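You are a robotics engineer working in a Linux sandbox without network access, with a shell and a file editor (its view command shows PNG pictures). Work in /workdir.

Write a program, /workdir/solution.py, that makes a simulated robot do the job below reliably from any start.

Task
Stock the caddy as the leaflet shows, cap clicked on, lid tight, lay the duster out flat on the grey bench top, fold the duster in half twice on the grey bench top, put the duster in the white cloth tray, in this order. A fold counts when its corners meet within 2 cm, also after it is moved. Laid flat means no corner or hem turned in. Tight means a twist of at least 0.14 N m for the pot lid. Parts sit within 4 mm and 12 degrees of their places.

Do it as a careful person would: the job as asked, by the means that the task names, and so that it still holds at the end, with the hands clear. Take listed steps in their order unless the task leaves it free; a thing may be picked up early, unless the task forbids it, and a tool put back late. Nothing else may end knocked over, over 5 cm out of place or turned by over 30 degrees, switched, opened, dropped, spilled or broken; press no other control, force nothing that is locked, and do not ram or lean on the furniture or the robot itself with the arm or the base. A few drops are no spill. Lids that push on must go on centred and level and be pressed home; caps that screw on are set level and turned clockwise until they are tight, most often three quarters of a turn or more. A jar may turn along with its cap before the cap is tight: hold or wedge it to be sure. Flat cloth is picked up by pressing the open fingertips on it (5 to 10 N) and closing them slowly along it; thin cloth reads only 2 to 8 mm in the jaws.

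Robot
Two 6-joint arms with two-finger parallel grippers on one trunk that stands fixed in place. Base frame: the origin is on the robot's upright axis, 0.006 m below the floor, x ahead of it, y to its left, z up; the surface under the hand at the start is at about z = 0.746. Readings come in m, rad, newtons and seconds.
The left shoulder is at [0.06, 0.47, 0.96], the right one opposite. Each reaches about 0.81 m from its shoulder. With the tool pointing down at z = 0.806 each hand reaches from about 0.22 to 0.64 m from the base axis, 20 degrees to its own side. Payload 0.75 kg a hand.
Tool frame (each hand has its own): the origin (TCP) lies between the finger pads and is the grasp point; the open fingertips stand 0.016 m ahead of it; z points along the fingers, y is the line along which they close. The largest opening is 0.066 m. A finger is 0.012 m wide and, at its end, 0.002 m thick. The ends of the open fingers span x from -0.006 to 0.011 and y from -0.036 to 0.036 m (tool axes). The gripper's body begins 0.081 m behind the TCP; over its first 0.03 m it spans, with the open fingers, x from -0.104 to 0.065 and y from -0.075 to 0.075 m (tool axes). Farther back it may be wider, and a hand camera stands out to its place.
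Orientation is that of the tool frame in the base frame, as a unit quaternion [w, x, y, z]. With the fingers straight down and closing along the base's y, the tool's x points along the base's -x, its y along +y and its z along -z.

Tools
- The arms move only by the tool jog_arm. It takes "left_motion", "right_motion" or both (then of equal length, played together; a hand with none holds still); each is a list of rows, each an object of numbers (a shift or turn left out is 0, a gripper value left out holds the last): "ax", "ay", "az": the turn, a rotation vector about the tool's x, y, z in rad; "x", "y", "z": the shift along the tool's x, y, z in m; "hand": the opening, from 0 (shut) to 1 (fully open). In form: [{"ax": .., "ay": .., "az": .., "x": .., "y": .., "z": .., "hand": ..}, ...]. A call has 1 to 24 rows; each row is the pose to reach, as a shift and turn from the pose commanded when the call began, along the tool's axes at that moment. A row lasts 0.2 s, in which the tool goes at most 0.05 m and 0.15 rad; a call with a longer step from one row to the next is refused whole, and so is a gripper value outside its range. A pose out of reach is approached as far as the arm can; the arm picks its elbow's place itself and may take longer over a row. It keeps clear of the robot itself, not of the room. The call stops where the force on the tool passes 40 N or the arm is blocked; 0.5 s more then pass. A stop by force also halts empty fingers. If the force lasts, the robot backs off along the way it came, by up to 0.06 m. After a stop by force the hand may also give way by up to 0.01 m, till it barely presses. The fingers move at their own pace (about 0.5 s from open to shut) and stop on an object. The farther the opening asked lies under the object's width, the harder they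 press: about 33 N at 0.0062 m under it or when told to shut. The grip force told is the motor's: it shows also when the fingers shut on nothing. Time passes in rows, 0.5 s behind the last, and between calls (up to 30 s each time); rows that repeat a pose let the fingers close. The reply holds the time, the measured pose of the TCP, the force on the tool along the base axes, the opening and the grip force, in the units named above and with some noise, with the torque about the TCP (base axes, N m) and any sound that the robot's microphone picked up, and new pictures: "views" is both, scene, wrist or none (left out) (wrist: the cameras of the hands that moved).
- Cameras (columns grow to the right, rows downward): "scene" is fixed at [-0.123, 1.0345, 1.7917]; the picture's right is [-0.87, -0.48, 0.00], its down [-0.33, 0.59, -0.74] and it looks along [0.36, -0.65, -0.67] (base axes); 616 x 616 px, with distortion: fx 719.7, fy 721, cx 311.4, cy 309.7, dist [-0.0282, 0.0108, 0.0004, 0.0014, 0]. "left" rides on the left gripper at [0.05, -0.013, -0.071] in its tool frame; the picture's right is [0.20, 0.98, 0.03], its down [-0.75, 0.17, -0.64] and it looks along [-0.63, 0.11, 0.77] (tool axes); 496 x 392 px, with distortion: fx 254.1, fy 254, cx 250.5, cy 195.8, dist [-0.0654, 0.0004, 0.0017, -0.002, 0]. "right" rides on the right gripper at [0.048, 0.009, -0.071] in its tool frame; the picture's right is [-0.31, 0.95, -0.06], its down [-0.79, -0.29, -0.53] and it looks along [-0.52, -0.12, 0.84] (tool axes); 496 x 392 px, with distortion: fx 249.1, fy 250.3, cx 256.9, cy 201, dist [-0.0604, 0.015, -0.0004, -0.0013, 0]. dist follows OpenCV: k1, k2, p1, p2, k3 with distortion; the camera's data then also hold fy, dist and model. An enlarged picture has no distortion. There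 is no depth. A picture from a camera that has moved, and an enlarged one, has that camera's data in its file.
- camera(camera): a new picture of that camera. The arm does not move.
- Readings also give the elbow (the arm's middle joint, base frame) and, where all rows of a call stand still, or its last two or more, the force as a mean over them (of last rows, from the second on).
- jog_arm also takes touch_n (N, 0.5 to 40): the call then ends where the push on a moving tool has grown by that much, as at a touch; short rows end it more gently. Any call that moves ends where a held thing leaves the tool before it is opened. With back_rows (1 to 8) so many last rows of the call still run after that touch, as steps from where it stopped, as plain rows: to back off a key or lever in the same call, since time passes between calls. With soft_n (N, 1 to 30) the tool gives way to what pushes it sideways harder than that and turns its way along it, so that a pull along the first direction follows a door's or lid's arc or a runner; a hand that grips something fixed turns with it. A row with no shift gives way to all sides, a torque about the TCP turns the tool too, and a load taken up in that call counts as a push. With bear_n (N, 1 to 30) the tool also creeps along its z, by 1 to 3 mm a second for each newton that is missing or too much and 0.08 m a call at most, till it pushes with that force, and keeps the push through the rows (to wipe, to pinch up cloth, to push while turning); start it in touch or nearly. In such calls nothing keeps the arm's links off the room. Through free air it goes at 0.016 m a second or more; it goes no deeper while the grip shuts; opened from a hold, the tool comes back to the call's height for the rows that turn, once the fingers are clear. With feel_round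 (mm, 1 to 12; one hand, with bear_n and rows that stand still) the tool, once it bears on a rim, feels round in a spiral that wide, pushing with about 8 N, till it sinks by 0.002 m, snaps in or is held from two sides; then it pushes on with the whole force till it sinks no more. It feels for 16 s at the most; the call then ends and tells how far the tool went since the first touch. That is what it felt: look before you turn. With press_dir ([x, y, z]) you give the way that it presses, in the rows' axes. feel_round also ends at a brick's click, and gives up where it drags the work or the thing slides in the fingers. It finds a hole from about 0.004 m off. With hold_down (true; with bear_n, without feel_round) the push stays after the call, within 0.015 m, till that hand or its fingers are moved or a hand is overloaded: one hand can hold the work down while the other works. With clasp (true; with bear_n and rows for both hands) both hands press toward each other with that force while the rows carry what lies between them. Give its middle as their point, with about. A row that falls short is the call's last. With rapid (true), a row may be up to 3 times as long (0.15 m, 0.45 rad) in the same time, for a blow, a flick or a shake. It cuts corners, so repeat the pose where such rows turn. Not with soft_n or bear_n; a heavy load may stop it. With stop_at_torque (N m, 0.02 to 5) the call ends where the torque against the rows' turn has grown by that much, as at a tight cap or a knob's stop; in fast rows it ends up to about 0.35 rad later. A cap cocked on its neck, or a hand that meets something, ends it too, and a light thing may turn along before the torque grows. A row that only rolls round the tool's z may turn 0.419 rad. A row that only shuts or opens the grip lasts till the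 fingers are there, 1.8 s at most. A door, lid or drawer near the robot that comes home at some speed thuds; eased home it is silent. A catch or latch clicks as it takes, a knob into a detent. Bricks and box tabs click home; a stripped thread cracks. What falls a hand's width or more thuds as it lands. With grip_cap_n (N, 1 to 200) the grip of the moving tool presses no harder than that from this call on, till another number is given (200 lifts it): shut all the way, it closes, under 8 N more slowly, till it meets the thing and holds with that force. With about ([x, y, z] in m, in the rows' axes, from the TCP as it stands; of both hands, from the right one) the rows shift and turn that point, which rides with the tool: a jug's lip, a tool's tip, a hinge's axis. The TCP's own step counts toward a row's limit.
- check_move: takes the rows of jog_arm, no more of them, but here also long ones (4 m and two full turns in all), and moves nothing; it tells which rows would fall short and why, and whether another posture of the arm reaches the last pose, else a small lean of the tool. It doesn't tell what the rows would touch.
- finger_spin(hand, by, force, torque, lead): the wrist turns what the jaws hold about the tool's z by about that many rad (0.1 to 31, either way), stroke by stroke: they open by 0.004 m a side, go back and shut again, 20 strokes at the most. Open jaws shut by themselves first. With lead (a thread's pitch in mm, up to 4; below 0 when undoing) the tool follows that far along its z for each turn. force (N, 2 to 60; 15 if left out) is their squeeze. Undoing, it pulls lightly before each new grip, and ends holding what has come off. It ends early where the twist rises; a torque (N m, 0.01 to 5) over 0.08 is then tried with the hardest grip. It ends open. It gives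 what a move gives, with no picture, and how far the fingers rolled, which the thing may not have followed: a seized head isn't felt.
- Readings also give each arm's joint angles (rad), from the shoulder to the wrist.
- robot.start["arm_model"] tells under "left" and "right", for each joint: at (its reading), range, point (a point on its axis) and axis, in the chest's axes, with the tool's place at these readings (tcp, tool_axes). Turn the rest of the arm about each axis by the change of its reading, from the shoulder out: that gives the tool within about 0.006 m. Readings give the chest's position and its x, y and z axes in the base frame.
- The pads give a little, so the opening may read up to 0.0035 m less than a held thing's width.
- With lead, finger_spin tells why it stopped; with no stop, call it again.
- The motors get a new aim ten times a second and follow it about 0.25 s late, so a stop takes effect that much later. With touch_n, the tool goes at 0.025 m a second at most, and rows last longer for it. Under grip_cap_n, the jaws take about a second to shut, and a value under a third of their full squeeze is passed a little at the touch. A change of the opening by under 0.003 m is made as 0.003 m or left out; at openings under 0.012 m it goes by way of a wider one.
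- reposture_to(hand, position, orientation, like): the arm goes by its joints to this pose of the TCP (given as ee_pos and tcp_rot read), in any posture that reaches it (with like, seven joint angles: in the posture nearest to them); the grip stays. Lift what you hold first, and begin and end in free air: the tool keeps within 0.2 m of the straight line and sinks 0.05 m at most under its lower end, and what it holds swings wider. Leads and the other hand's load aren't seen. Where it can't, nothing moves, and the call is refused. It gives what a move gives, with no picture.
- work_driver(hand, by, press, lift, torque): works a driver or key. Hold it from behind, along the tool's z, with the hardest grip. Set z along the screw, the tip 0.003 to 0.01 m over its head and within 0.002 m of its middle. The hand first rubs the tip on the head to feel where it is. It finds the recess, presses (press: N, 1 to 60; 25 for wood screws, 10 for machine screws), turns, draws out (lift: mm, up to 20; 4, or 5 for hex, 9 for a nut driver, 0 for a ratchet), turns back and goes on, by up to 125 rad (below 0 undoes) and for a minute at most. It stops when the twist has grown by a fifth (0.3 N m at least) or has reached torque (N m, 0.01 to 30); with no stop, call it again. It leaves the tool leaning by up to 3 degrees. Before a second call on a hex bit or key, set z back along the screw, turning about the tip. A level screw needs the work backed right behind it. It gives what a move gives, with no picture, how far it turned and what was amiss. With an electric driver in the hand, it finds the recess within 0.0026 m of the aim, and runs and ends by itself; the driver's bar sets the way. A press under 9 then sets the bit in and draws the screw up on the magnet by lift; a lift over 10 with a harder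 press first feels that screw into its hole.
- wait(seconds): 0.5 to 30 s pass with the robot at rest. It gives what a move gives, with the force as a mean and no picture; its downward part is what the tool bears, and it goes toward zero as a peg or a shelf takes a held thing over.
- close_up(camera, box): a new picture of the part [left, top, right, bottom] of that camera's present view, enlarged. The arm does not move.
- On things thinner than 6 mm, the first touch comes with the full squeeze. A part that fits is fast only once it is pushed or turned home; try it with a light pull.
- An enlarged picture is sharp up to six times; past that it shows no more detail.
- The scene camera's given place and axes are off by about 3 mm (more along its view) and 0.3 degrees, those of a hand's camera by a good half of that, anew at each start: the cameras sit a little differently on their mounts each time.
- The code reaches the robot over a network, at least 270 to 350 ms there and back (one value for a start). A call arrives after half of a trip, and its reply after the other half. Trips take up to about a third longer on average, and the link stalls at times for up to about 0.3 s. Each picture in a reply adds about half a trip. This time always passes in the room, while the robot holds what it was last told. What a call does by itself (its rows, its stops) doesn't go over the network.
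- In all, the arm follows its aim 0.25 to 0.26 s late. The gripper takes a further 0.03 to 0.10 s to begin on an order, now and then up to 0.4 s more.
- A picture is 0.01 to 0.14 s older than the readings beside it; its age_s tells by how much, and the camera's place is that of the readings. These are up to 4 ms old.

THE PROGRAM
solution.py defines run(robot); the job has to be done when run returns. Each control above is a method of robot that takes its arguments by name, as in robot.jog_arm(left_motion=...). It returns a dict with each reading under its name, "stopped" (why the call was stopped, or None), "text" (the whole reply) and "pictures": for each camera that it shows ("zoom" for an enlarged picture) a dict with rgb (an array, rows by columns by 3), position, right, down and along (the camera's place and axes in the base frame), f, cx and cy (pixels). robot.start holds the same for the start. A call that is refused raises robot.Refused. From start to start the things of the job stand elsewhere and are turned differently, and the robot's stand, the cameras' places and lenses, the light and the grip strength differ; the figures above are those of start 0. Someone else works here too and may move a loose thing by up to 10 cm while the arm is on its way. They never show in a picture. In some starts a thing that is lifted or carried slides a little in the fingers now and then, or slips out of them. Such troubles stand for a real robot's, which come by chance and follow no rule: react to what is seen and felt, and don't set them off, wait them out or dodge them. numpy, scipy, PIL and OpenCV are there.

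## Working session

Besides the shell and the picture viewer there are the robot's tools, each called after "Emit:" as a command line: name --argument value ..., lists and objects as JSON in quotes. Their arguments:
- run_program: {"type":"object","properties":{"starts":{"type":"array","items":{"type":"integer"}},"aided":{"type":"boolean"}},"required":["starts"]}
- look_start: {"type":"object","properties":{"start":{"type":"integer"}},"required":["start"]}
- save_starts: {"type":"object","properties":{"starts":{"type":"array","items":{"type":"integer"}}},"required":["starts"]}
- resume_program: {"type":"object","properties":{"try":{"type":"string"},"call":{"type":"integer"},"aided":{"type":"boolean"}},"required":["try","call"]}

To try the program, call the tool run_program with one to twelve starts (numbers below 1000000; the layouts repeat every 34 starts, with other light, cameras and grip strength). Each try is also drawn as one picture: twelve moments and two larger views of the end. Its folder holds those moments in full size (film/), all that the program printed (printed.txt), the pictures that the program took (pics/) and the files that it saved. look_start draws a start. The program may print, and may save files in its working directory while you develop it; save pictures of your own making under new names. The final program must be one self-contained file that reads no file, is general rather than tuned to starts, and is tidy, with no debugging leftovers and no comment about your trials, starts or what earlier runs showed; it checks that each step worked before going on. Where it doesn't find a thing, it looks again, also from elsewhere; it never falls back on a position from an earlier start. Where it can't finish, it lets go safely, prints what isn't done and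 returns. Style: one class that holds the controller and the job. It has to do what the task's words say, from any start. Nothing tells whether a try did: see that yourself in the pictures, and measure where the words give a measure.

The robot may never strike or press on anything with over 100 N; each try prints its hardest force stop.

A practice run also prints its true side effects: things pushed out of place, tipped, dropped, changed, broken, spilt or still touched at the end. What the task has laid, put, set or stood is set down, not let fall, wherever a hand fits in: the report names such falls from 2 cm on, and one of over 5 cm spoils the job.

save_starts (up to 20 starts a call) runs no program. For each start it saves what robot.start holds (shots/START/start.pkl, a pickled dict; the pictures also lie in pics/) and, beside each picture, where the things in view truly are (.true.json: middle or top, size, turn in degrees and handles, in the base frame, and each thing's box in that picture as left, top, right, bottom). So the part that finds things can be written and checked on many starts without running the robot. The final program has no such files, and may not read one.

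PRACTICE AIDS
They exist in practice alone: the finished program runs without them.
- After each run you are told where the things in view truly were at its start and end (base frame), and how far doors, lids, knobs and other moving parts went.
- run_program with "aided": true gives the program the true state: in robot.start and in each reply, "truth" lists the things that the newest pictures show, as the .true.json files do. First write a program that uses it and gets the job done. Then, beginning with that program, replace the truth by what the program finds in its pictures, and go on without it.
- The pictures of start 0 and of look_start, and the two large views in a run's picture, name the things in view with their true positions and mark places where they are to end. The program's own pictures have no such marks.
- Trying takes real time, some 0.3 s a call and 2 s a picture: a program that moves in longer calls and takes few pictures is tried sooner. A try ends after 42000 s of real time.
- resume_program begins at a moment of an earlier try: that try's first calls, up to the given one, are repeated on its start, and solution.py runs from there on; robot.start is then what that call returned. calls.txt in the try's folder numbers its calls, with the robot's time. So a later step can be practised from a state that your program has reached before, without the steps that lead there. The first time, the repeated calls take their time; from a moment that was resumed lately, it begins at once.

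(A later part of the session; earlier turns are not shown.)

```bash
cd /workdir && python - <<'E'
s=open('tmp/p1.py').read();s=s[:s.index("put(F,'stance'")];exec(s)
put(F,'stance','''
    def stances(self, hand, spot, ways, moves=()):
        """Poses of fingertips that stand level round a spot, close along one of some ways and can make some moves.

        Gives (merit, the pose and those that it moves to), the best first.
        """
        options = []
        for way, flip, lean in itertools.product(np.atleast_2d(ways), (-1, 1), np.arange(-6, 7) * 0.14):
            path = [move @ pose(pointing_down(bearing(way) + flip * np.pi / 2, lean), spot) for move in (np.eye(4), *moves)]
            tools = [tips @ pose(np.eye(3), -TIPS) for tips in path]
            eases = list(itertools.takewhile(lambda ease: ease is not None, (self.ease(hand, tool, 0.05, ()) for tool in tools)))
            if len(eases) == len(tools) and np.abs(np.diff([self.posture(hand, tool) for tool in tools], axis=0)).max(initial=0) < 2.6:
                options.append((np.mean(eases) - 0.6 * abs(lean) - 0.3 * SENSE[hand] * path[0][1, 0], path))
        return sorted(options, key=lambda option: -option[0])

    def hand_gap(self, stances):
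        """How near the hands and forearms come to each other at these poses of the fingertips."""
        tools = {hand: tips @ pose(np.eye(3), -TIPS) for hand, tips in stances.items()}
        points = hand_points(0.03)[hand_points(0.03)[:, 2] < -0.05]
        left, right = (np.vstack([carry(tool, points), self.arm_spine(hand, self.posture(hand, tool))[7:14, :3]])
                       for hand, tool in tools.items())
        girth = np.r_[np.zeros(len(points)), np.full(7, 0.05)]
        return (length(left[:, None] - right) - girth[:, None] - girth).min()

    def pair_up(self, options):
        """The best stances of both hands that keep them apart: (merit, poses) or None."""
        for pair in sorted(itertools.product(*options.values()), key=lambda pair: -pair[0][0] - pair[1][0])[:400]:
            stops = [dict(zip(options, stop)) for stop in zip(pair[0][1], pair[1][1])]
            if all(self.hand_gap(stop) > 0.025 for stop in stops):
                return pair[0][0] + pair[1][0], stops[0]
        return None
''')
put(F,'pull_out','''
    def pull_out(self, rim):
        """Draw that end of a heap's near hem which is farther from its place toward it."""
        options = []
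        for owner, hand in itertools.product(HANDS, HANDS):
            goal = self.site_corner(owner, -1, 0.035)
            index = (rim @ self.site[:3, :3] @ [-1.0, -0.6 * SENSE[owner], 0]).argmax()
            spot = rim[index] + 0.014 * unit(rim[index - 15] + rim[(index + 15) % len(rim)] - 2 * rim[index])
            options += [(merit + 10 * length(goal - spot) - 0.5 * abs(path[0][:3, 1] @ unit(spot - rim[index])), hand, path[0], goal - spot)
                        for merit, path in self.stances(hand, spot, ANY_WAY, [pose(np.eye(3), part * (goal - spot)) for part in (0.5, 1.0)])]
        if not options:
            raise RuntimeError("the duster is out of reach")
        _, hand, tips, move = max(options, key=lambda option: option[0])
        self.note('PULL', hand, tips[:2, 3], move[:2])  #D
        self.take_aim({hand: tips}, rim)
        self.place["duster"] = shifted(self.place["duster"], move / 2)
        self.rub({hand: tips}, tips, shifted(tips, move), 0.012, 3.0)

    def smooth(self, rim, goal):
        """Hold the duster down with one hand, and stroke it out toward a place with the other."""
        way = unit(goal - rim.mean(0))
        line = goal - np.outer(np.arange(0, 0.28, 0.004), way)
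        line = line[ring_depth(rim, line) > 0.012]
        start, pin, options = line[10], line[-1], []
        for hand in HANDS:
            pair = self.pair_up({hand: self.stances(hand, start, np.cross(way, UP), [pose(np.eye(3), goal - start)]),
                                 OTHER[hand]: self.stances(OTHER[hand], pin, ANY_WAY, [np.eye(4)])})
            options += [(*pair, hand)] if pair else []
        if not options:
            raise RuntimeError("the duster is out of reach")
        _, stances, hand = max(options, key=lambda option: option[0])
        self.note('SMOOTH', hand, start[:2], goal[:2], pin[:2])  #D
        self.hover_over(self.raised(stances, 0.08), 0.012)
        pin = {OTHER[hand]: stances.pop(OTHER[hand])}
        self.touch_down(pin, 0.012)
        self.press([pin] * 3, 0.012, 7.0)
        self.rub(stances, stances[hand], shifted(stances[hand], goal - start), 0.012, 2.5)
        self.sweep([self.raised(pin, 0.07)], touching=False)
''')
sub('10_head.py','HEM_INSET = 0.03\n','HEM_INSET = 0.03\nANY_WAY = np.array([[np.cos(angle), np.sin(angle), 0.0] for angle in np.arange(6) * np.pi / 6])\n')
put(F,'hem_grips','''
    def hems(self, rim, widths):
        """Pairs of corners that may end a hem of one of some widths, the likeliest first: (score, first, second, inward).

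        Of a duster that has been spread, a hem at the side is preferred, since hanging opens what is at the bottom.
        """
        options, spread = [], ramp(ring_area(rim) / DUSTER_SIZE[:2].prod(), 0.6, 0.8)
        for first, second in itertools.permutations(rim_corners(rim), 2):
            along = second[0] - first[0]
            inward = unit(np.cross(UP, along))
            facing = inward @ self.site[:3, :3]
            beyond = -((rim - first[0]) @ inward).min()
            bent = length(np.linspace(first[0], second[0], 20)[:, None] - rim).min(1).mean()
            fit = np.exp(-((length(along) + 0.005 - widths) / (0.035 - 0.015 * spread)) ** 2).max()
            if widths.min() - 0.045 < length(along) < 0.37 and beyond < 0.06:
                options.append(((0.3 + 0.7 * spread) * (first[3] + second[3]) + 1.5 * fit - 25 * beyond - 60 * bent
                                + spread * (0.3 * facing[0] + 0.8 * facing[1] ** 2 * (len(widths) > 1))
                                + (1 - spread) * (facing[0] + facing[1]) + self.random.normal(0, 0.15), first, second, inward))
        return sorted(options, key=lambda option: -option[0])

    def hem_grips(self, rim, widths):
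        """How to take the duster by the corners of a hem: stances, the ways to the tips and the site's side; or None."""
        for score, first, second, inward in self.hems(rim, widths)[:3]:
            side, options, outward = 1 if inward @ self.site[:3, 0] < -0.5 else -1, {}, {}
            ends = [(first[0], first[2], first[1], first[3]), second]
            for hand, (tip, hem, flank, square) in zip(HANDS[::-side], ends):
                if square < 0.4:
                    hem, flank = unit(first[0] + second[0] - 2 * tip), inward
                spots = tip + 0.02 * hem + 0.016 * flank + np.outer(np.arange(0, 0.02, 0.002), hem + flank)
                outward[hand] = -unit(hem + flank)
                spot = spots[np.minimum(ring_depth(rim, spots), 0.012).argmax()] - 0.027 * outward[hand]
                goal = carry(self.site, [0.11 * side, -SENSE[hand] * (length(first[0] - second[0]) / 2 - 0.03), 0])
                options[hand] = self.stances(hand, spot, outward[hand], [pose(np.eye(3), 0.027 * outward[hand])] + [
                    shifted(hinge(self.corner_hold(hand, np.eye(4), outward[hand], side * self.site[:3, 0], hanging), spot),
                            goal - spot + hanging * 0.2 * (UP - side * self.site[:3, 0])) for hanging in (1, 0)])
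            pair = self.pair_up(options)
            self.note('hem', score, side, first[0][:2], first[3], second[0][:2], second[3], [len(s) for s in options.values()], bool(pair))  #D
            if pair and score > 0.5:
                return pair[1], outward, side
        return None
''')
put(F,'hem_poses','''
    def hem_poses(self, line, span, back, height, hanging, twist=0.0):
        """The poses of fingertips that hold a hem so far back from a frame's y axis, where it is to lie, and so high."""
        poses, (stances, outward, side) = {}, self.hem
        for hand in HANDS:
            spot = carry(line, [-side * (HEM_INSET + back), -SENSE[hand] * span / 2, height])
            for part in np.linspace(hanging, 0, 8):
                poses[hand] = pose(self.corner_hold(hand, stances[hand], outward[hand], side * line[:3, 0], part, twist), spot)
                q = self.posture(hand, self.within_reach(hand, poses[hand][:3, :3], spot))
                if self.clearance(hand, q, 0.0, ("duster", "bench")) > 0.012:
                    break
            if part < hanging: self.note('   less hanging', hand, back, height, hanging, part)  #D
        return poses

    def hem_line(self, depth=DUSTER_SIZE[0]):
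        """Where on the site the held hem is to lie when so much cloth hangs from it."""
        return self.site @ pose(np.eye(3), ((depth - DUSTER_SIZE[0]) / 4 + self.hem[2] * depth / 2) * EX)
''')
put(F,'hang','''
    def hang(self, rim, stances, outward, side):
        """Lift the duster by two corners and stretch the hem between them; gives the span of the hands."""
        self.hem = stances, outward, side
        self.pinch(self.take_aim(stances, rim), 0.036, 4.5, {hand: 1.5 * way for hand, way in outward.items()})
        self.snap('pinched', self.place["duster"][:3, 3], (0.3, 0.36, 0.02))  #D
        span, reached, line = np.clip(self.span() - 0.015, 0.18, 0.27), 0.0, self.hem_line()
        self.place["duster"] = self.site
        lifted, aloft = self.raised(stances, 0.08), self.hem_poses(line, span, 0.16, 0.36, 1, -0.15)
        midway = {hand: pose(between(lifted[hand], aloft[hand], 0.6)[:3, :3], (lifted[hand] + aloft[hand])[:3, 3] / 2) for hand in HANDS}
        apart = (midway["right"] - midway["left"])[:3, 3]
        self.sweep([lifted, self.raised(midway, 0.06, {hand: SENSE[hand] * unit(apart) for hand in HANDS}, (span - length(apart)) / 2),
                    aloft], 0.025)
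        while span < 0.31 and self.span() > reached + 0.008:
            self.check_hold(HANDS)
            span, reached = min(span + 0.015, 0.31), self.span()
            self.sweep([self.hem_poses(line, span, 0.16, 0.36, 1, -0.15)])
            self.note('   span', span, self.span(), self.force('left'), self.force('right'))  #D
        self.snap('hanging', self.site[:3, 3], (0.2, 0.4, 0.38))  #D
        self.check_hold(HANDS)
        return self.span()
''')
put(F,'lay_hem','''
    def lay_hem(self, line, span, stops, beyond=0.0):
        """Bring the held hem by way of some stops down to a line, stroke its corners out and brush on so far beyond them."""
        stops = [*stops, (0.004, 0.025, 0.35, 0.15), (0.0, 0.004, 0)]
        self.sweep([self.hem_poses(line, span, *stop) for stop in stops], 0.016)
        self.snap('down', line[:3, 3], (0.3, span + 0.1, 0.02))  #D
        ends, side = self.hem_poses(line, span, 0.0, 0.0, 0), self.hem[2]
        ways = {hand: unit(side * line[:3, 0] - SENSE[hand] * line[:3, 1]) for hand in HANDS}
        self.stroke(ends, np.r_[0, np.linspace(0, 0.042, 7), 0.042], 3.0, ways)
        if beyond:
            self.sweep([self.raised(ends, 0.005, ways, 0.021), self.raised(ends, 0.005, ways, beyond)], 0.012, dict.fromkeys(HANDS, 0.02))
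        self.sweep([self.raised(ends, 0.07, ways, max(beyond, 0.021))], touching=False)
''')
put(F,'spread','''
    def spread(self, rim, over):
        """Hang the duster by a hem and draw it over the site, if need be the other way up; a heap with no hem is pulled wider."""
        grips = self.hem_grips(rim, DUSTER_SIZE[:2])
        if not grips:
            return self.pull_out(rim)
        self.folds, self.hangs, self.smoothed = 0, self.hangs + 1, []
        span = self.hang(rim, *grips)
        if over:
            self.hem = grips[0], {hand: -way for hand, way in grips[1].items()}, -grips[2]
        depth = DUSTER_SIZE[int(span < 0.26)]
        self.note('LAY', depth, over)  #D
        self.lay_hem(self.hem_line(depth), span, [
            (depth + 0.035, depth + 0.01, 1, -0.15), (depth - 0.015, depth - 0.047, 1, -0.15), (0.17, 0.16, 1),
            (0.09, 0.08, 0.85, 0.18), (0.025, 0.055, 0.6, 0.18)], 0.05 * over)

    def flatten(self, rim):
        """Take the next step toward a flat duster: stroke out a flaw that has not been tried yet, or spread it anew."""
        nearly = ring_area(rim) > 0.92 * DUSTER_SIZE[:2].prod()
        if nearly and len(self.smoothed) < 4:
            box = rim_box(rim)
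            outline = carry(self.frame_of(rim, box[2] - box[1]), even_ring(box_corners(DUSTER_SIZE)[:4]))
            flaw = outline[ring_depth(rim, outline).argmin()]
            if all(length(flaw - tried) > 0.06 for tried in self.smoothed):
                self.smoothed.append(flaw)
                return self.smooth(rim, flaw)
        self.spread(rim, nearly and self.hangs % 3 == 2)
''')
sub('30_control.py','        self.folds = 0\n','        self.folds = 0\n        self.hangs = 0\n        self.smoothed = []\n        self.random = np.random.default_rng(0)\n')
put(F,'track','''
    def track(self, line, side, width, doubt, cameras):
        """Where the end of the duster that lies along a frame's y axis has got to; None if its corners are not as they should be."""
        views, found = [], []
        for camera in cameras:
            views.append(self.look(camera, carry(line, box_corners((0.24, width + 0.14, 0))) if camera == "scene" else None))
        for end in (1, -1):
            def pattern(x, y):
                out, far = np.maximum(side * x, end * y), np.maximum(np.abs(x), np.abs(y))
                return -np.clip(out / 0.001, -1, 1) * (np.abs(out) < 0.009) * (far < 0.045)

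            grid = level_grid(carry(line, [0, end * width / 2, 0.002]), doubt + 0.05, 0.001)
            allowed = length(grid - grid.mean((0, 1))) < doubt
            found.append(match_pattern(self.cloth_chart(views, grid), grid, pattern, 0.05,
                                       bearing(line[:, 0]) + np.arange(-3, 4) * 0.07, allowed)[0])
        left, right = (frame[:3, 3] - 0.002 * UP for _, frame in found)
        self.note('cloth track', [round(float(f[0]), 2) for f in found], left[:2] * 1000, right[:2] * 1000, length(left - right), self.own())  #D
        if min(score for score, _ in found) < 0.7 or abs(length(left - right) - width) < 0 or abs(length(left - right) - width) > 0.016:
            return None
        return pose(about_z(bearing(left - right) - np.pi / 2), (left + right) / 2)
'''.replace(" or abs(length(left - right) - width) < 0",""))
put(F,'fold_lengthwise','''
    def fold_lengthwise(self, rim):
        """Hang the duster by a long hem, lay the other half down the other way up, and the held half back over it."""
        grips = self.hem_grips(rim, DUSTER_SIZE[1:2])
        if not grips:
            return self.spread(rim, False)
        span, side = self.hang(rim, *grips), grips[2]
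        for _ in range(3):
            self.sweep([self.hem_poses(self.hem_line(), span, *stop, 1, -0.15) for stop in [(0.1, 0.25), (-0.02, 0.27)]], 0.025)
            self.sweep([self.hem_poses(self.hem_line(), span, *stop, 1, -0.12) for stop in [(0.025, 0.225), (0.12, 0.16), (0.22, 0.09)]], 0.016)
            self.check_hold(HANDS)
            guess = self.hem_line() @ pose(np.eye(3), -0.055 * side * EX)
            line = self.track(guess, side, DUSTER_SIZE[1], 0.06, ("scene", *HANDS))
            if line is not None:
                break
        else:
            line = guess
        for stops in ([(0.16, 0.11, 1), (0.1, 0.1, 0.7), (0.06, 0.08, 0.4, 0.1)], [(0.025, 0.055, 0.4, 0.18)]):
            self.sweep([self.hem_poses(line, span, *stop) for stop in stops], 0.016)
            found = self.track(line, side, DUSTER_SIZE[1], 0.04, ("scene", *HANDS))
            line = line if found is None else found
        self.lay_hem(line @ pose(np.eye(3), 0.01 * side * EX), span, [])
        self.place["duster"], self.folds = line @ pose(about_z(-side * np.pi / 2), -side * DUSTER_SIZE[0] / 4 * EX), 1
''')
put(F,'arch_stance','''
    def arch_stance(self, corner):
        """How the right hand stands over a strip's end, beside its left corner and leaning away from it; or None."""
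        for _, (tips,) in self.stances("right", carry(corner, [0.028, -0.027, 0]), corner[:3, 0]):
            if carry(inverse(corner) @ tips, hand_points(0.02) - TIPS)[:, 1].max() < -0.013:
                return tips
        return None
''')
sub(F,'if gap > 0.004 and self.arch_stance(corner):','if gap > 0.004 and self.arch_stance(corner) is not None:')
sub(F,'''        if not stance:
            raise RuntimeError("the duster's corners are out of reach")
        along''','''        if stance is None:
            raise RuntimeError("the duster's corners are out of reach")
        along''')
sub(F,'stance[1][:3, :3], stance[1][:3, 3] + 0.002','stance[:3, :3], stance[:3, 3] + 0.002')
put(F,'swivel','''
    def swivel(self, rim, frame, goal):
        """Slide and turn the folded duster with both hands, so that a frame on it comes as far toward a goal as they allow."""
        for part, apart in itertools.product((1.0, 0.6, 0.3), (0.11, 0.09)):
            end = pose(between(frame, goal, part)[:3, :3], goal[:3, 3])
            moves, way = [between(frame, end, half) @ inverse(frame) for half in (0.5, 1.0)], np.sign(frame[1, 0] + goal[1, 0]) * EX
            pair = self.pair_up({hand: self.stances(hand, carry(frame, -apart * SENSE[hand] * way), ANY_WAY, moves) for hand in HANDS})
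            if pair:
                self.note('SWIVEL', part, apart)  #D
                self.take_aim(pair[1], rim)
                self.place["duster"] = end
                return self.rub(pair[1], frame, end, 0.03, 3.0)
        raise RuntimeError("the duster is out of reach")
''')
sub(F,'''        box, local = rim_box(rim), carry(inverse(frame), rim)
''','''        box = rim_box(rim)
''')
sub(F,'''        move = self.track(frame, local, local[:, 0] > 0.07) @ pose(np.eye(3), [-0.002, 0.001, 0]) @ inverse(frame)
''','''        if not all(map(self.holds_cloth, HANDS)):
            self.sweep([self.side_holds(corners, angle, 0.0, 0.004) for angle in angles[5::-1]], 0.014)
            return self.sweep([self.side_holds(corners, 0.0, 0.05, 0.04)], 0.012, dict.fromkeys(HANDS, 0.02))
        end = frame @ pose(np.eye(3), np.abs(carry(inverse(frame), box)[:, 0]).mean() * EX)
        found = self.track(end, 1, DUSTER_SIZE[0] / 2, 0.04, ("scene", *HANDS))
        move = (shifted(end, -0.01 * end[:3, 0]) if found is None else found) @ pose(np.eye(3), [-0.002, 0.001, 0]) @ inverse(end)
''')
sub(F,'''            options = [self.stance(hand, frame[:3, 3], heading(way), moves) for way in np.arange(8) * np.pi / 8]
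            if any(options):
                stances = {hand: max(filter(None, options), key=lambda option: option[0])[1]}
''','''            for _, path in self.stances(hand, frame[:3, 3], ANY_WAY, moves):
                stances = {hand: path[0]}
''')
sub(F,'''            stance = self.stance(hand, nose[:3, 3], nose[:3, 0], [shifted(move, 0.005 * UP) for move in moves[3::4]])
            if stance:
                break''','''            options = self.stances(hand, nose[:3, 3], nose[:3, 0], [shifted(move, 0.005 * UP) for move in moves[3::4]])
            if options:
                break''')
sub(F,"'lean', np.arccos(-stance[1][2, 2]))","'lean', np.arccos(-options[0][1][0][2, 2]))")
sub(F,"self.take_aim({hand: stance[1]}, rim)","self.take_aim({hand: options[0][1][0]}, rim)")
sub(F,"rim_of(self.cloth_share(view, grid), grid - 0.008 * UP)","rim_of(np.maximum(self.cloth_chart([view], grid), 0), grid - 0.008 * UP)")
sub(F,"if rim is not None: self.cloth_note(view, rim)","if rim is not None: self.cloth_note([view], rim)")
put(F,'fold_duster','''
    def fold_duster(self):
        """Lay the duster out flat and fold it twice; each look at it tells what is to be done next."""
        for _ in range(30):
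            rim = self.see_duster()
            self.mark('seen')  #D
            if self.folds == 2 and self.lies_square(rim, 2):
                return
            if self.folds and self.lies_square(rim, 1):
                self.fold_across(rim)
            elif self.lies_square(rim, 0):
                self.fold_lengthwise(rim)
            else:
                self.flatten(rim)
        raise RuntimeError("the duster is not folded")
''')
sub('10_head.py','((0.34, 0.124), (0.368, 0.146), 0.018), ((0.164, 0.126), (0.188, 0.152), 0.018)]','((0.338, 0.118), (0.37, 0.147), 0.018), ((0.16, 0.122), (0.19, 0.156), 0.018)]')
H='/workdir/dev/harness.py'
sub(H,"def cloth_note(self, view, rim","def cloth_note(self, views, rim")
sub(H,"im = (sample(view['image'], project(view, g)) * 150)","ims = [sample(v['image'], project(v, g)) for v in views]; im = (np.where((g[..., 1:2] > c[1]), ims[0], ims[-1]) * 150)")
sub(H,"self.clicked = False;","self.clicked = False; self.__dict__.setdefault('hangs', 0); self.__dict__.setdefault('smoothed', []); self.__dict__.setdefault('random', np.random.default_rng(0));")
sub(H,"        pickle.dump(d, open(f'state_{self.n}_{name}.pkl', 'wb')); self.note('MARK', name, 'real', round(time.time() - self.t0), 'cpu', round(time.process_time()))\n","        pickle.dump(d, open(f'state_{self.n}_{name}.pkl', 'wb')); self.note('MARK', name, 'real', round(time.time() - self.t0), 'cpu', round(time.process_time()))\n        if name == 'seen' and not self.folds and time.time() - self.t0 > V.get('limit', 1e9): raise KeyError('time')\n")
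E
python build.py - && cat > tmp/k2.py <<'E'
from dev.util import *
import time
ims=[]
for r in sys.argv[1:]:
    V_=views(r);run=sorted(glob.glob(f'runs/{r}*'),key=len)[0]
    for f in sorted(glob.glob(run+'/state_*_seen.pkl'))[:5]:
        n=int(f.split('state_')[1].split('_')[0]);j=Dev.__new__(Dev);j.__dict__.update(pickle.load(open(f,'rb')));L=[];j.note=lambda *a:L.append(a);j.random=np.random.default_rng(0)
        vs=[load(V_[n-1]),load(V_[n])];c=j.place['duster'][:3,3];g=level_grid(c,.3,.0015)
        rim=rim_of(np.maximum(j.cloth_chart(vs,g+.002*UP),0),g);t=time.time();G=j.hem_grips(rim,DUSTER_SIZE[:2]);t=time.time()-t
        im=topdown(vs[0],c,.24,.0015);P=lambda p:(int((.24-p[1]+c[1])/.0015+.5),int((.24-p[0]+c[0])/.0015+.5))
        for p in rim[::2]: cv2.circle(im,P(p),0,(255,0,255))
        for i,a in enumerate(L):
            cv2.line(im,P(a[3]),P(a[5]),(0,255,0) if G and a is L[-1] else (0,0,255));cv2.putText(im,f'{a[1]:.1f} {a[7]} {int(a[8])}',P((a[3]+a[5])/2+[0,.06]),0,.4,(255,255,255))
        if G:
            for h,tp in G[0].items(): cv2.line(im,P(tp[:3,3]),P(carry(tp,[-.11,0,-.13])),(255,0,0),2)
        cv2.putText(im,f'{r} {n} {t:.1f}s',(3,14),0,.45,(255,255,255));ims.append(im)
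    while len(ims)%5: ims.append(ims[-1]*0)
mont(ims,'tmp/o.png',5)
E
python tmp/k2.py 085_start1 085_start3 085_start4 085_start11 085_start22 085_start23
```

```text
(no output)
```

View /workdir/tmp/o.png

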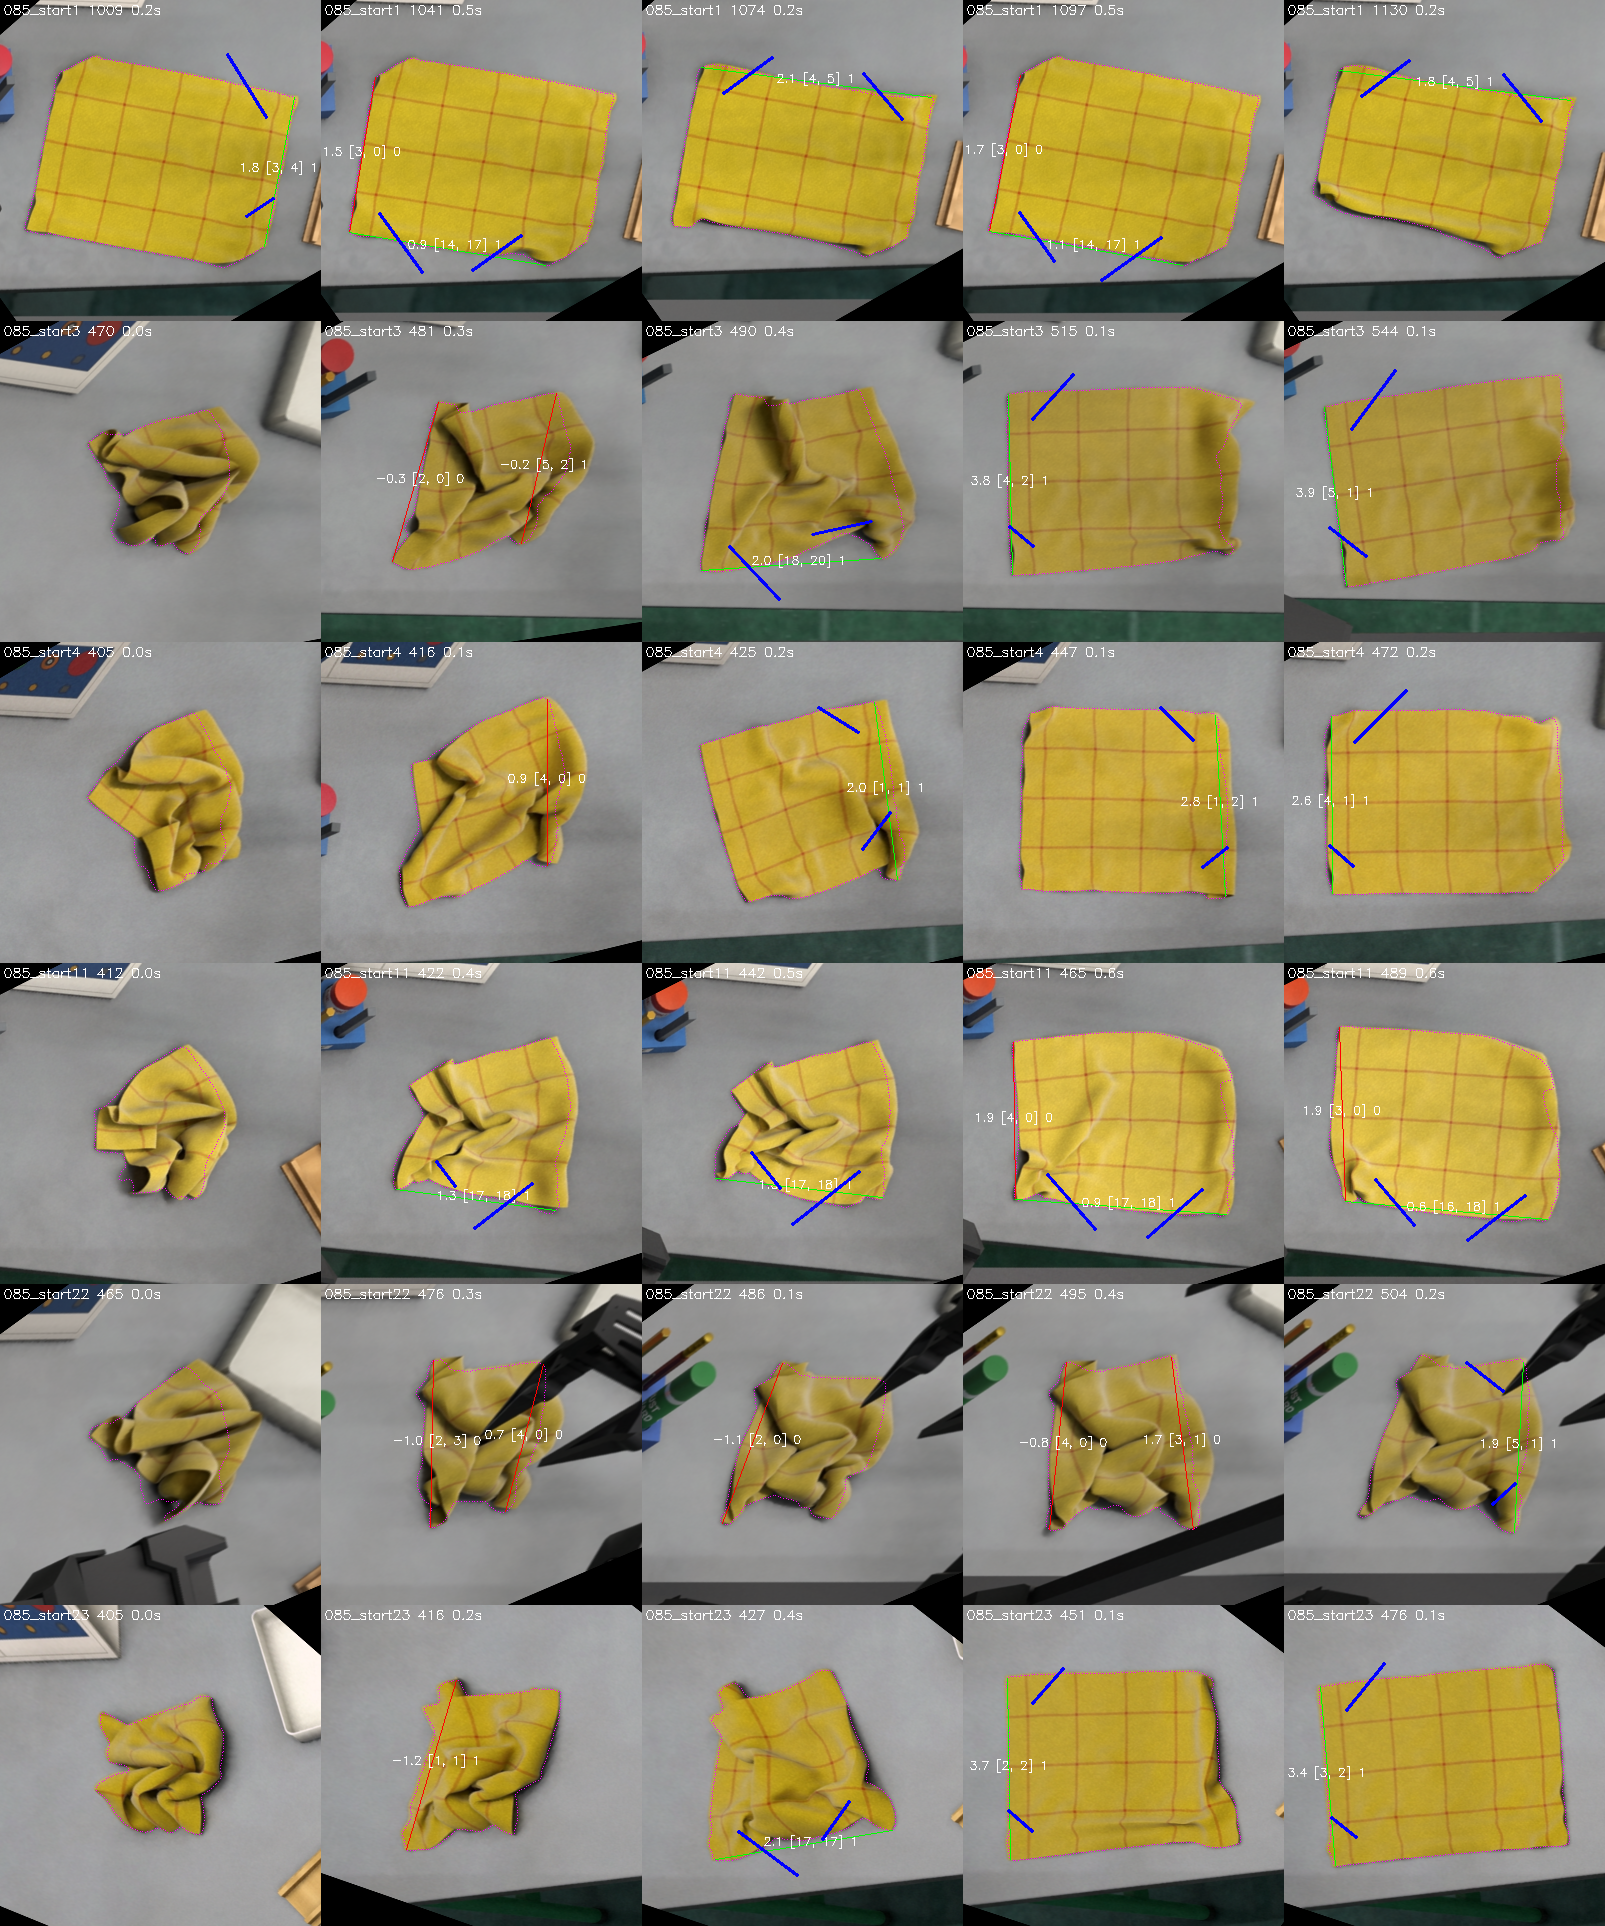

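```bash
cd /workdir && python - <<'E'
from dev.ed import *
F='70_cloth.py'
put(F,'pull_out','''
    def draw_corner(self, rim, jobs):
        """Of some jobs, each a point of the rim and a goal, do the longest: slide that corner of the duster there."""
        options = []
        for (index, goal), hand in itertools.product(jobs, HANDS):
            inward = unit(rim[index - 15] + rim[(index + 15) % len(rim)] - 2 * rim[index])
            spot = rim[index] + 0.014 * inward
            options += [(merit + 10 * length(goal - spot) - 0.5 * abs(path[0][:3, 1] @ inward), hand, path[0], goal - spot)
                        for merit, path in self.stances(hand, spot, ANY_WAY, [pose(np.eye(3), part * (goal - spot)) for part in (0.5, 1.0)])]
        if not options:
            raise RuntimeError("the duster is out of reach")
        _, hand, tips, move = max(options, key=lambda option: option[0])
        self.note('PULL', hand, tips[:2, 3], move[:2])  #D
        self.take_aim({hand: tips}, rim)
        self.place["duster"] = shifted(self.place["duster"], move / 2)
        self.rub({hand: tips}, tips, shifted(tips, move), 0.012, 3.0)
        self.pulls += 1

    def pull_out(self, rim):
        """Draw an end of a heap's near side toward its corner of the site, and farther if the heap has not opened."""
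        inset = 0.035 - 0.02 * np.clip(self.pulls - 1, 0, 2) * EY
        self.draw_corner(rim, [((rim @ self.site[:3, :3] @ [-1.0, -0.6 * SENSE[hand], 0]).argmax(), self.site_corner(hand, -1, inset))
                               for hand in HANDS])
''')
put(F,'hems','''
    def hems(self, rim, widths):
        """Pairs of corners that may end a hem of one of some widths, the likeliest first.

        A heap is best taken by its near side.  Of a duster that has been spread, a hem at
        the side is preferred, since hanging opens what is at the bottom.
        """
        options, spread = [], ramp(ring_area(rim) / DUSTER_SIZE[:2].prod(), 0.62, 0.8) if not self.hangs else 1.0
        for first, second in itertools.permutations(rim_corners(rim), 2):
            apart, inward = length(second[0] - first[0]), unit(np.cross(UP, second[0] - first[0]))
            ahead, aside, _ = inward @ self.site[:3, :3]
            beyond = -((rim - first[0]) @ inward).min()
            bent = length(np.linspace(first[0], second[0], 20)[:, None] - rim).min(1).mean()
            as_hem = (first[3] + second[3] + 1.5 * np.exp(-((apart + 0.005 - widths) / 0.022) ** 2).max() - 60 * bent
                      + 0.3 * ahead + 0.8 * aside ** 2 * (len(widths) > 1) + self.random.normal(0, 0.15))
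            score = spread * as_hem + (1 - spread) * (2 * ahead + 1.5 * ramp(apart, 0.22, 0.27) - 1) - 25 * beyond
            if widths.min() - 0.045 < apart < 0.37 and beyond < 0.06 and score > 0.9 - 0.2 * self.pulls:
                options.append((score, first, second))
                self.note('hem', score, first[0][:2], first[3], second[0][:2], second[3])  #D
        return [option[1:] for option in sorted(options, key=lambda option: -option[0])]
''')
put(F,'hem_grips','''
    def hem_grips(self, rim, first, second):
        """How to take a hem by its corners: stances, the ways to the tips and the side of the site for it; or None."""
        inward, options, outward = unit(np.cross(UP, second[0] - first[0])), {}, {}
        side = 1 if inward @ self.site[:3, 0] < -0.5 else -1
        for hand, (tip, hem, flank, square) in zip(HANDS[::-side], [(first[0], first[2], first[1], first[3]), second]):
            if square < 0.4:
                hem, flank = unit(first[0] + second[0] - 2 * tip), inward
            spots = tip + 0.02 * hem + 0.016 * flank + np.outer(np.arange(0, 0.02, 0.002), hem + flank)
            outward[hand] = -unit(hem + flank)
            spot = spots[np.minimum(ring_depth(rim, spots), 0.012).argmax()] - 0.027 * outward[hand]
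            goal = carry(self.site, [0.11 * side, -SENSE[hand] * (length(first[0] - second[0]) / 2 - 0.03), 0])
            options[hand] = self.stances(hand, spot, outward[hand], [pose(np.eye(3), 0.027 * outward[hand])] + [
                shifted(hinge(self.corner_hold(hand, np.eye(4), outward[hand], side * self.site[:3, 0], hanging), spot),
                        goal - spot + hanging * 0.2 * (UP - side * self.site[:3, 0])) for hanging in (1, 0)])
        pair = self.pair_up(options)
        self.note('grips', side, first[0][:2], second[0][:2], [len(s) for s in options.values()], bool(pair))  #D
        return pair and (pair[1], outward, side)

    def reach_hem(self, rim, widths):
        """How to take the best hem; or None, after a pull that brings one into reach or into sight."""
        for corners in self.hems(rim, widths)[:3]:
            grips = self.hem_grips(rim, *corners)
            if grips:
                return grips
            near, far = sorted((corner[0] for corner in corners), key=lambda tip: tip[0])
            if far[0] - near[0] > 0.15 and self.pulls < 2:
                return self.draw_corner(rim, [(length(rim - near).argmin(), near + 0.075 * unit((rim.mean(0) - near) * EY))])
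        return self.pull_out(rim)
''')
sub(F,'''        grips = self.hem_grips(rim, DUSTER_SIZE[:2])
        if not grips:
            return self.pull_out(rim)
        self.folds, self.hangs, self.smoothed = 0, self.hangs + 1, []
''','''        grips = self.reach_hem(rim, DUSTER_SIZE[:2])
        if not grips:
            return
        over = over or (not self.hangs and V.get('over', False))  #D
        self.folds, self.hangs, self.pulls, self.smoothed, self.turned_over = 0, self.hangs + 1, 0, [], over
''')
sub(F,'''        grips = self.hem_grips(rim, DUSTER_SIZE[1:2])
        if not grips:
            return self.spread(rim, False)
''','''        grips = self.reach_hem(rim, DUSTER_SIZE[1:2])
        if not grips:
            return
''')
sub(F,"nearly = ring_area(rim) > 0.92 * DUSTER_SIZE[:2].prod()","nearly = ring_area(rim) > (0.8 if self.turned_over else 0.93) * DUSTER_SIZE[:2].prod()")
sub(F,"self.spread(rim, nearly and self.hangs % 3 == 2)","self.spread(rim, nearly and self.hangs > 1 and not self.turned_over)")
sub('30_control.py','        self.hangs = 0\n','        self.hangs = 0\n        self.pulls = 0\n        self.turned_over = False\n')
sub('/workdir/dev/harness.py',"self.clicked = False;","self.clicked = False; self.__dict__.setdefault('pulls', 0); self.__dict__.setdefault('turned_over', False);")
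sub(F,'''        for more in (0.0, 2.0, 4.0):
            self.touch_down(''','''        for more, tilt in ((0.0, 0.0), (2.0, 0.035), (4.0, -0.07)):
            empty = {hand: tips @ pose(turn(tilt * EX), 0) for hand, tips in empty.items()}
            self.touch_down(''')
sub('90_job.py','''        if laden:
            self.sweep([{hand: shifted(tips, min(0.0, self.level + 0.03 - tips[2, 3]) * UP) for hand, tips in laden.items()}])
''','''        if any(tips[2, 3] > self.level + 0.05 for tips in laden.values()):
            self.trail(laden)
''')
sub(F,'''    def spread(self''','''    def trail(self, holds):
        """Lay down what some hands still hold of the hanging duster, drawing it toward the site's near corners."""
        self.sweep([{hand: pose(swing(tips[:3, 2], -UP) @ tips[:3, :3], self.site_corner(hand, side, 0.085) + way) for hand, tips in holds.items()}
                    for side, way in ((1, 0.25 * UP), (-1, 0.015 * UP - 0.04 * EX))], 0.025)

    def spread(self''')
sub('/workdir/tmp/k2.py',"G=j.hem_grips(rim,DUSTER_SIZE[:2])","j.hangs=int(ring_area(rim)>.075);j.pulls=0;j.draw_corner=lambda *a:None;G=j.reach_hem(rim,DUSTER_SIZE[:2]);print(r,n,round(ring_area(rim)/.0963,2),[(round(a[1],1),(a[2]*100).astype(int).tolist(),(a[4]*100).astype(int).tolist()) for a in L if a[0]=='hem'],[a[4:] for a in L if a[0]=='grips']);L=[]")
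sub('/workdir/tmp/k2.py',"state_*_seen","state_???_seen")
E
python build.py - && python tmp/k2.py 085_start1 085_start3 085_start4 085_start7 085_start22 085_start27 | sed 's/np.float64//g'
cat > tmp/k3.py <<'E'
"""dry run of the cloth moves with an ideal arm"""
from dev.util import *
import lib
class Dry(Dev):
    def play(s,aims,widths=None,**k):
        n=max(map(len,aims.values()))
        for i in range(n):
            for h,p in aims.items():
                q=p[min(i,len(p)-1)]+s.sag[h]-s.going[h]*FRICTION_LAG;s.w['jump']=max(s.w['jump'],np.abs(q-s.q[h]).max());s.q[h]=q;s.aim[h]=p[min(i,len(p)-1)]
                s.w['room']=min(s.w['room'],joint_room(q));s.w['clear']=min(s.w['clear'],s.clearance(h,q,.03,('duster','bench')))
                s.w['low']=min(s.w['low'],carry(s.tool(h),hand_points(.01)[hand_points(.01)[:,2]<0])[:,2].min()-s.level)
            s.w['gap']=min(s.w['gap'],s.hand_gap({h:s.tips(h) for h in HANDS}))
        return dict(stopped=None,whole=True)
    def take_aim(s,st,rim): s.hover_over(s.raised(st,.03,{h:t[:3,2] for h,t in st.items()},-.1),OPENING);return st
    def width(s,h): return .003
    def span(s): return min(Dev.span(s),s.full)
    def track(s,line,*a): return line
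    def snap(s,*a):0
    def peek(s,*a):0
    def note(s,*a):0
    def mark(s,*a):0
    def over(s):
        c=s.site[:3,3];s.go({h:s.outlook(h,c-.1*SENSE[h]*EY,.4,SENSE[h]*np.pi/2-bearing(c-.1*SENSE[h]*EY-SHOULDER[h])) for h in HANDS})
def trial(r,name,f):
    j=state(r,'site');del j.note;j.__class__=Dry;j.__dict__.update(hangs=1,pulls=0,smoothed=[],turned_over=False,random=np.random.default_rng(0));j.w=dict(jump=0,room=9,clear=9,low=9,gap=9)
    try: j.over();f(j);j.over();e=''
    except Exception as x: e=repr(x)[:50]
    w=j.w
    if e or w['jump']>.4 or w['room']<-.08 or w['clear']<.005 or w['gap']<.015 or w['low']<0 or len(sys.argv)<3: print(r,name,{k:round(float(v),3) for k,v in w.items()},e)
def lay(j,k,turned,over,fold=False):
    c=carry(j.site@pose(about_z(np.pi/2*turned),.02*turned*EX),box_corners(DUSTER_SIZE)[:4]);rim=even_ring(c);C=rim_corners(rim)
    H=[(a,b) for a,b in zip(C,C[1:]+C[:1])];h=max(H,key=lambda h:unit(np.cross(UP,h[1][0]-h[0][0]))@heading(k*np.pi/2));j.hems=lambda *a:[h];j.full=length(h[0][0]-h[1][0])-.052
    j.fold_lengthwise(rim) if fold else j.spread(rim,over)
    if j.pulls: raise KeyError('pull')
if __name__=='__main__':
  for r in sys.argv[1:]:
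    for k in range(4):
        for turned in (0,1):
            for over in (0,1): trial(r,f'hem {"near right far left".split()[k]} turned{turned} over{over}',lambda j:lay(j,k,turned,over))
            if (k+turned)%2==0: trial(r,f'fold {k}',lambda j:lay(j,k,turned,0,True))
    for a in range(8):
        trial(r,f'smooth {a}',lambda j:j.smooth(even_ring(carry(j.site,box_corners(DUSTER_SIZE)[:4])),carry(j.site,np.round(heading(a*np.pi/4))*DUSTER_SIZE/2)))
E
time python tmp/k3.py 085_start3
```

```text
085_start1 386 0.29 [] []
085_start1 396 0.47 [] []
085_start1 425 0.69 [((1.4), [32, 21], [26, -10])] [([14, 18], True)]
085_start1 448 0.73 [((1.7), [55, 8], [30, 19]), ((1.2), [30, 19], [29, -13]), ((1.0), [30, 19], [32, -16])] [([1, 0], False)]
085_start1 470 0.73 [((1.8), [57, 8], [33, 18]), ((1.1), [33, 18], [32, -15]), ((1.6), [30, 10], [32, -15])] [([0, 0], False)]
085_start3 470 0.32 [] []
085_start3 481 0.47 [] []
085_start3 490 0.64 [((2.3), [28, 12], [30, -14])] [([18, 20], True)]
085_start3 515 0.89 [((1.8), [54, -21], [55, 13]), ((3.7), [55, 13], [28, 12]), ((1.7), [28, 12], [31, -20])] [([4, 2], True)]
085_start3 544 0.95 [((2.6), [56, -18], [51, 17]), ((3.9), [51, 17], [25, 13]), ((1.5), [25, 13], [32, -18]), ((1.9), [32, -18], [56, -18])] [([5, 1], True)]
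085_start4 405 0.36 [] []
085_start4 416 0.54 [] []
085_start4 425 0.71 [((0.9), [31, -12], [57, -8])] [([1, 1], True)]
085_start4 447 0.86 [((1.1), [58, -12], [58, 15]), ((2.6), [58, 15], [32, 16]), ((1.4), [32, 16], [31, -13]), ((2.6), [31, -13], [58, -12])] [([1, 2], True)]
085_start4 472 0.98 [((2.6), [55, 16], [28, 16]), ((0.9), [28, 16], [28, -13])] [([4, 1], True)]
085_start7 466 0.32 [] []
085_start7 475 0.59 [((1.4), [34, 6], [41, -17])] [([15, 16], True)]
085_start7 499 0.98 [((2.7), [61, -25], [56, 9]), ((3.4), [56, 9], [30, 5]), ((2.4), [30, 5], [34, -27]), ((3.3), [34, -27], [61, -25])] [([1, 5], True)]
085_start7 522 1.0 [((2.7), [60, -23], [54, 10]), ((3.6), [54, 10], [28, 7]), ((3.2), [28, 7], [33, -27]), ((3.6), [33, -27], [60, -23])] [([0, 3], False)]
085_start7 546 0.5 [((2.5), [36, 7], [41, -26])] [([17, 18], True)]
085_start22 465 0.28 [] []
085_start22 476 0.37 [] []
085_start22 486 0.39 [] []
085_start22 495 0.49 [] []
085_start22 504 0.48 [((1.4), [31, 19], [28, -3])] [([20, 15], True)]
085_start27 443 0.28 [] []
085_start27 453 0.45 [] []
085_start27 462 0.54 [] []
085_start27 473 0.6 [((2.3), [32, 15], [31, -11])] [([19, 17], True)]
085_start27 499 1.02 [((2.5), [57, -16], [56, 18]), ((3.7), [56, 18], [29, 18]), ((2.6), [29, 18], [30, -17]), ((3.1), [30, -17], [57, -16])] [([4, 0], False)]
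085_start3 hem near turned0 over0 {'jump': 0.215, 'room': 0.174, 'clear': 0.019, 'low': 0.01, 'gap': 0.049} 
085_start3 hem near turned0 over1 {'jump': 0.466, 'room': 0.019, 'clear': 0.017, 'low': 0.013, 'gap': 0.049} 
085_start3 fold 0 {'jump': 0.165, 'room': 0.247, 'clear': 0.019, 'low': 0.009, 'gap': 0.049} 
085_start3 hem near turned1 over0 {'jump': 0.231, 'room': 0.164, 'clear': 0.006, 'low': 0.007, 'gap': 0.036} 
085_start3 hem near turned1 over1 {'jump': 0.639, 'room': -0.299, 'clear': 0.006, 'low': 0.01, 'gap': 0.039} 
085_start3 hem right turned0 over0 {'jump': 0.153, 'room': 0.247, 'clear': 0.034, 'low': 0.015, 'gap': 0.117} KeyError('pull')
085_start3 hem right turned0 over1 {'jump': 0.153, 'room': 0.247, 'clear': 0.034, 'low': 0.015, 'gap': 0.117} KeyError('pull')
085_start3 hem right turned1 over0 {'jump': 0.209, 'room': -0.077, 'clear': 0.022, 'low': -0.01, 'gap': 0.046} 
085_start3 hem right turned1 over1 {'jump': 6.237, 'room': -0.299, 'clear': 0.015, 'low': -0.01, 'gap': 0.046} 
085_start3 fold 1 {'jump': 0.185, 'room': -0.077, 'clear': 0.017, 'low': -0.01, 'gap': 0.046} 
085_start3 hem far turned0 over0 {'jump': 0.636, 'room': 0.025, 'clear': 0.014, 'low': -0.003, 'gap': 0.081} 
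085_start3 hem far turned0 over1 {'jump': 0.211, 'room': 0.098, 'clear': 0.001, 'low': -0.003, 'gap': 0.081} 
085_start3 fold 2 {'jump': 0.682, 'room': -0.039, 'clear': 0.04, 'low': -0.003, 'gap': 0.081} 
085_start3 hem far turned1 over0 {'jump': 0.764, 'room': 0.012, 'clear': 0.022, 'low': -0.011, 'gap': 0.081} 
085_start3 hem far turned1 over1 {'jump': 0.119, 'room': 0.025, 'clear': 0.025, 'low': -0.011, 'gap': 0.081} RuntimeError('a way leads out of reach')
085_start3 hem left turned0 over0 {'jump': 0.159, 'room': 0.247, 'clear': 0.041, 'low': 0.014, 'gap': 0.112} KeyError('pull')
085_start3 hem left turned0 over1 {'jump': 0.159, 'room': 0.247, 'clear': 0.041, 'low': 0.014, 'gap': 0.112} KeyError('pull')
085_start3 hem left turned1 over0 {'jump': 0.188, 'room': 0.051, 'clear': 0.018, 'low': -0.011, 'gap': 0.04} 
085_start3 hem left turned1 over1 {'jump': 6.222, 'room': -0.273, 'clear': 0.013, 'low': -0.011, 'gap': 0.04} 
085_start3 fold 3 {'jump': 0.172, 'room': 0.051, 'clear': 0.018, 'low': -0.011, 'gap': 0.04} 
085_start3 smooth 0 {'jump': 0.094, 'room': 0.247, 'clear': 0.199, 'low': 0.307, 'gap': 0.124} RuntimeError('the duster is out of reach')
085_start3 smooth 1 {'jump': 0.126, 'room': 0.021, 'clear': 0.043, 'low': 0.01, 'gap': 0.021} 
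085_start3 smooth 2 {'jump': 0.144, 'room': 0.247, 'clear': 0.087, 'low': 0.004, 'gap': 0.033} 
085_start3 smooth 3 {'jump': 0.144, 'room': 0.208, 'clear': 0.041, 'low': 0.006, 'gap': 0.026} 
085_start3 smooth 4 {'jump': 0.173, 'room': 0.105, 'clear': 0.038, 'low': -0.005, 'gap': 0.01} 
085_start3 smooth 5 {'jump': 0.149, 'room': 0.107, 'clear': 0.034, 'low': 0.006, 'gap': 0.027} 
085_start3 smooth 6 {'jump': 0.142, 'room': 0.244, 'clear': 0.112, 'low': 0.004, 'gap': 0.03} 
085_start3 smooth 7 {'jump': 0.128, 'room': 0.125, 'clear': 0.038, 'low': 0.009, 'gap': 0.022} 
real	0m25.687s
user	0m25.802s
sys	0m0.047s
```

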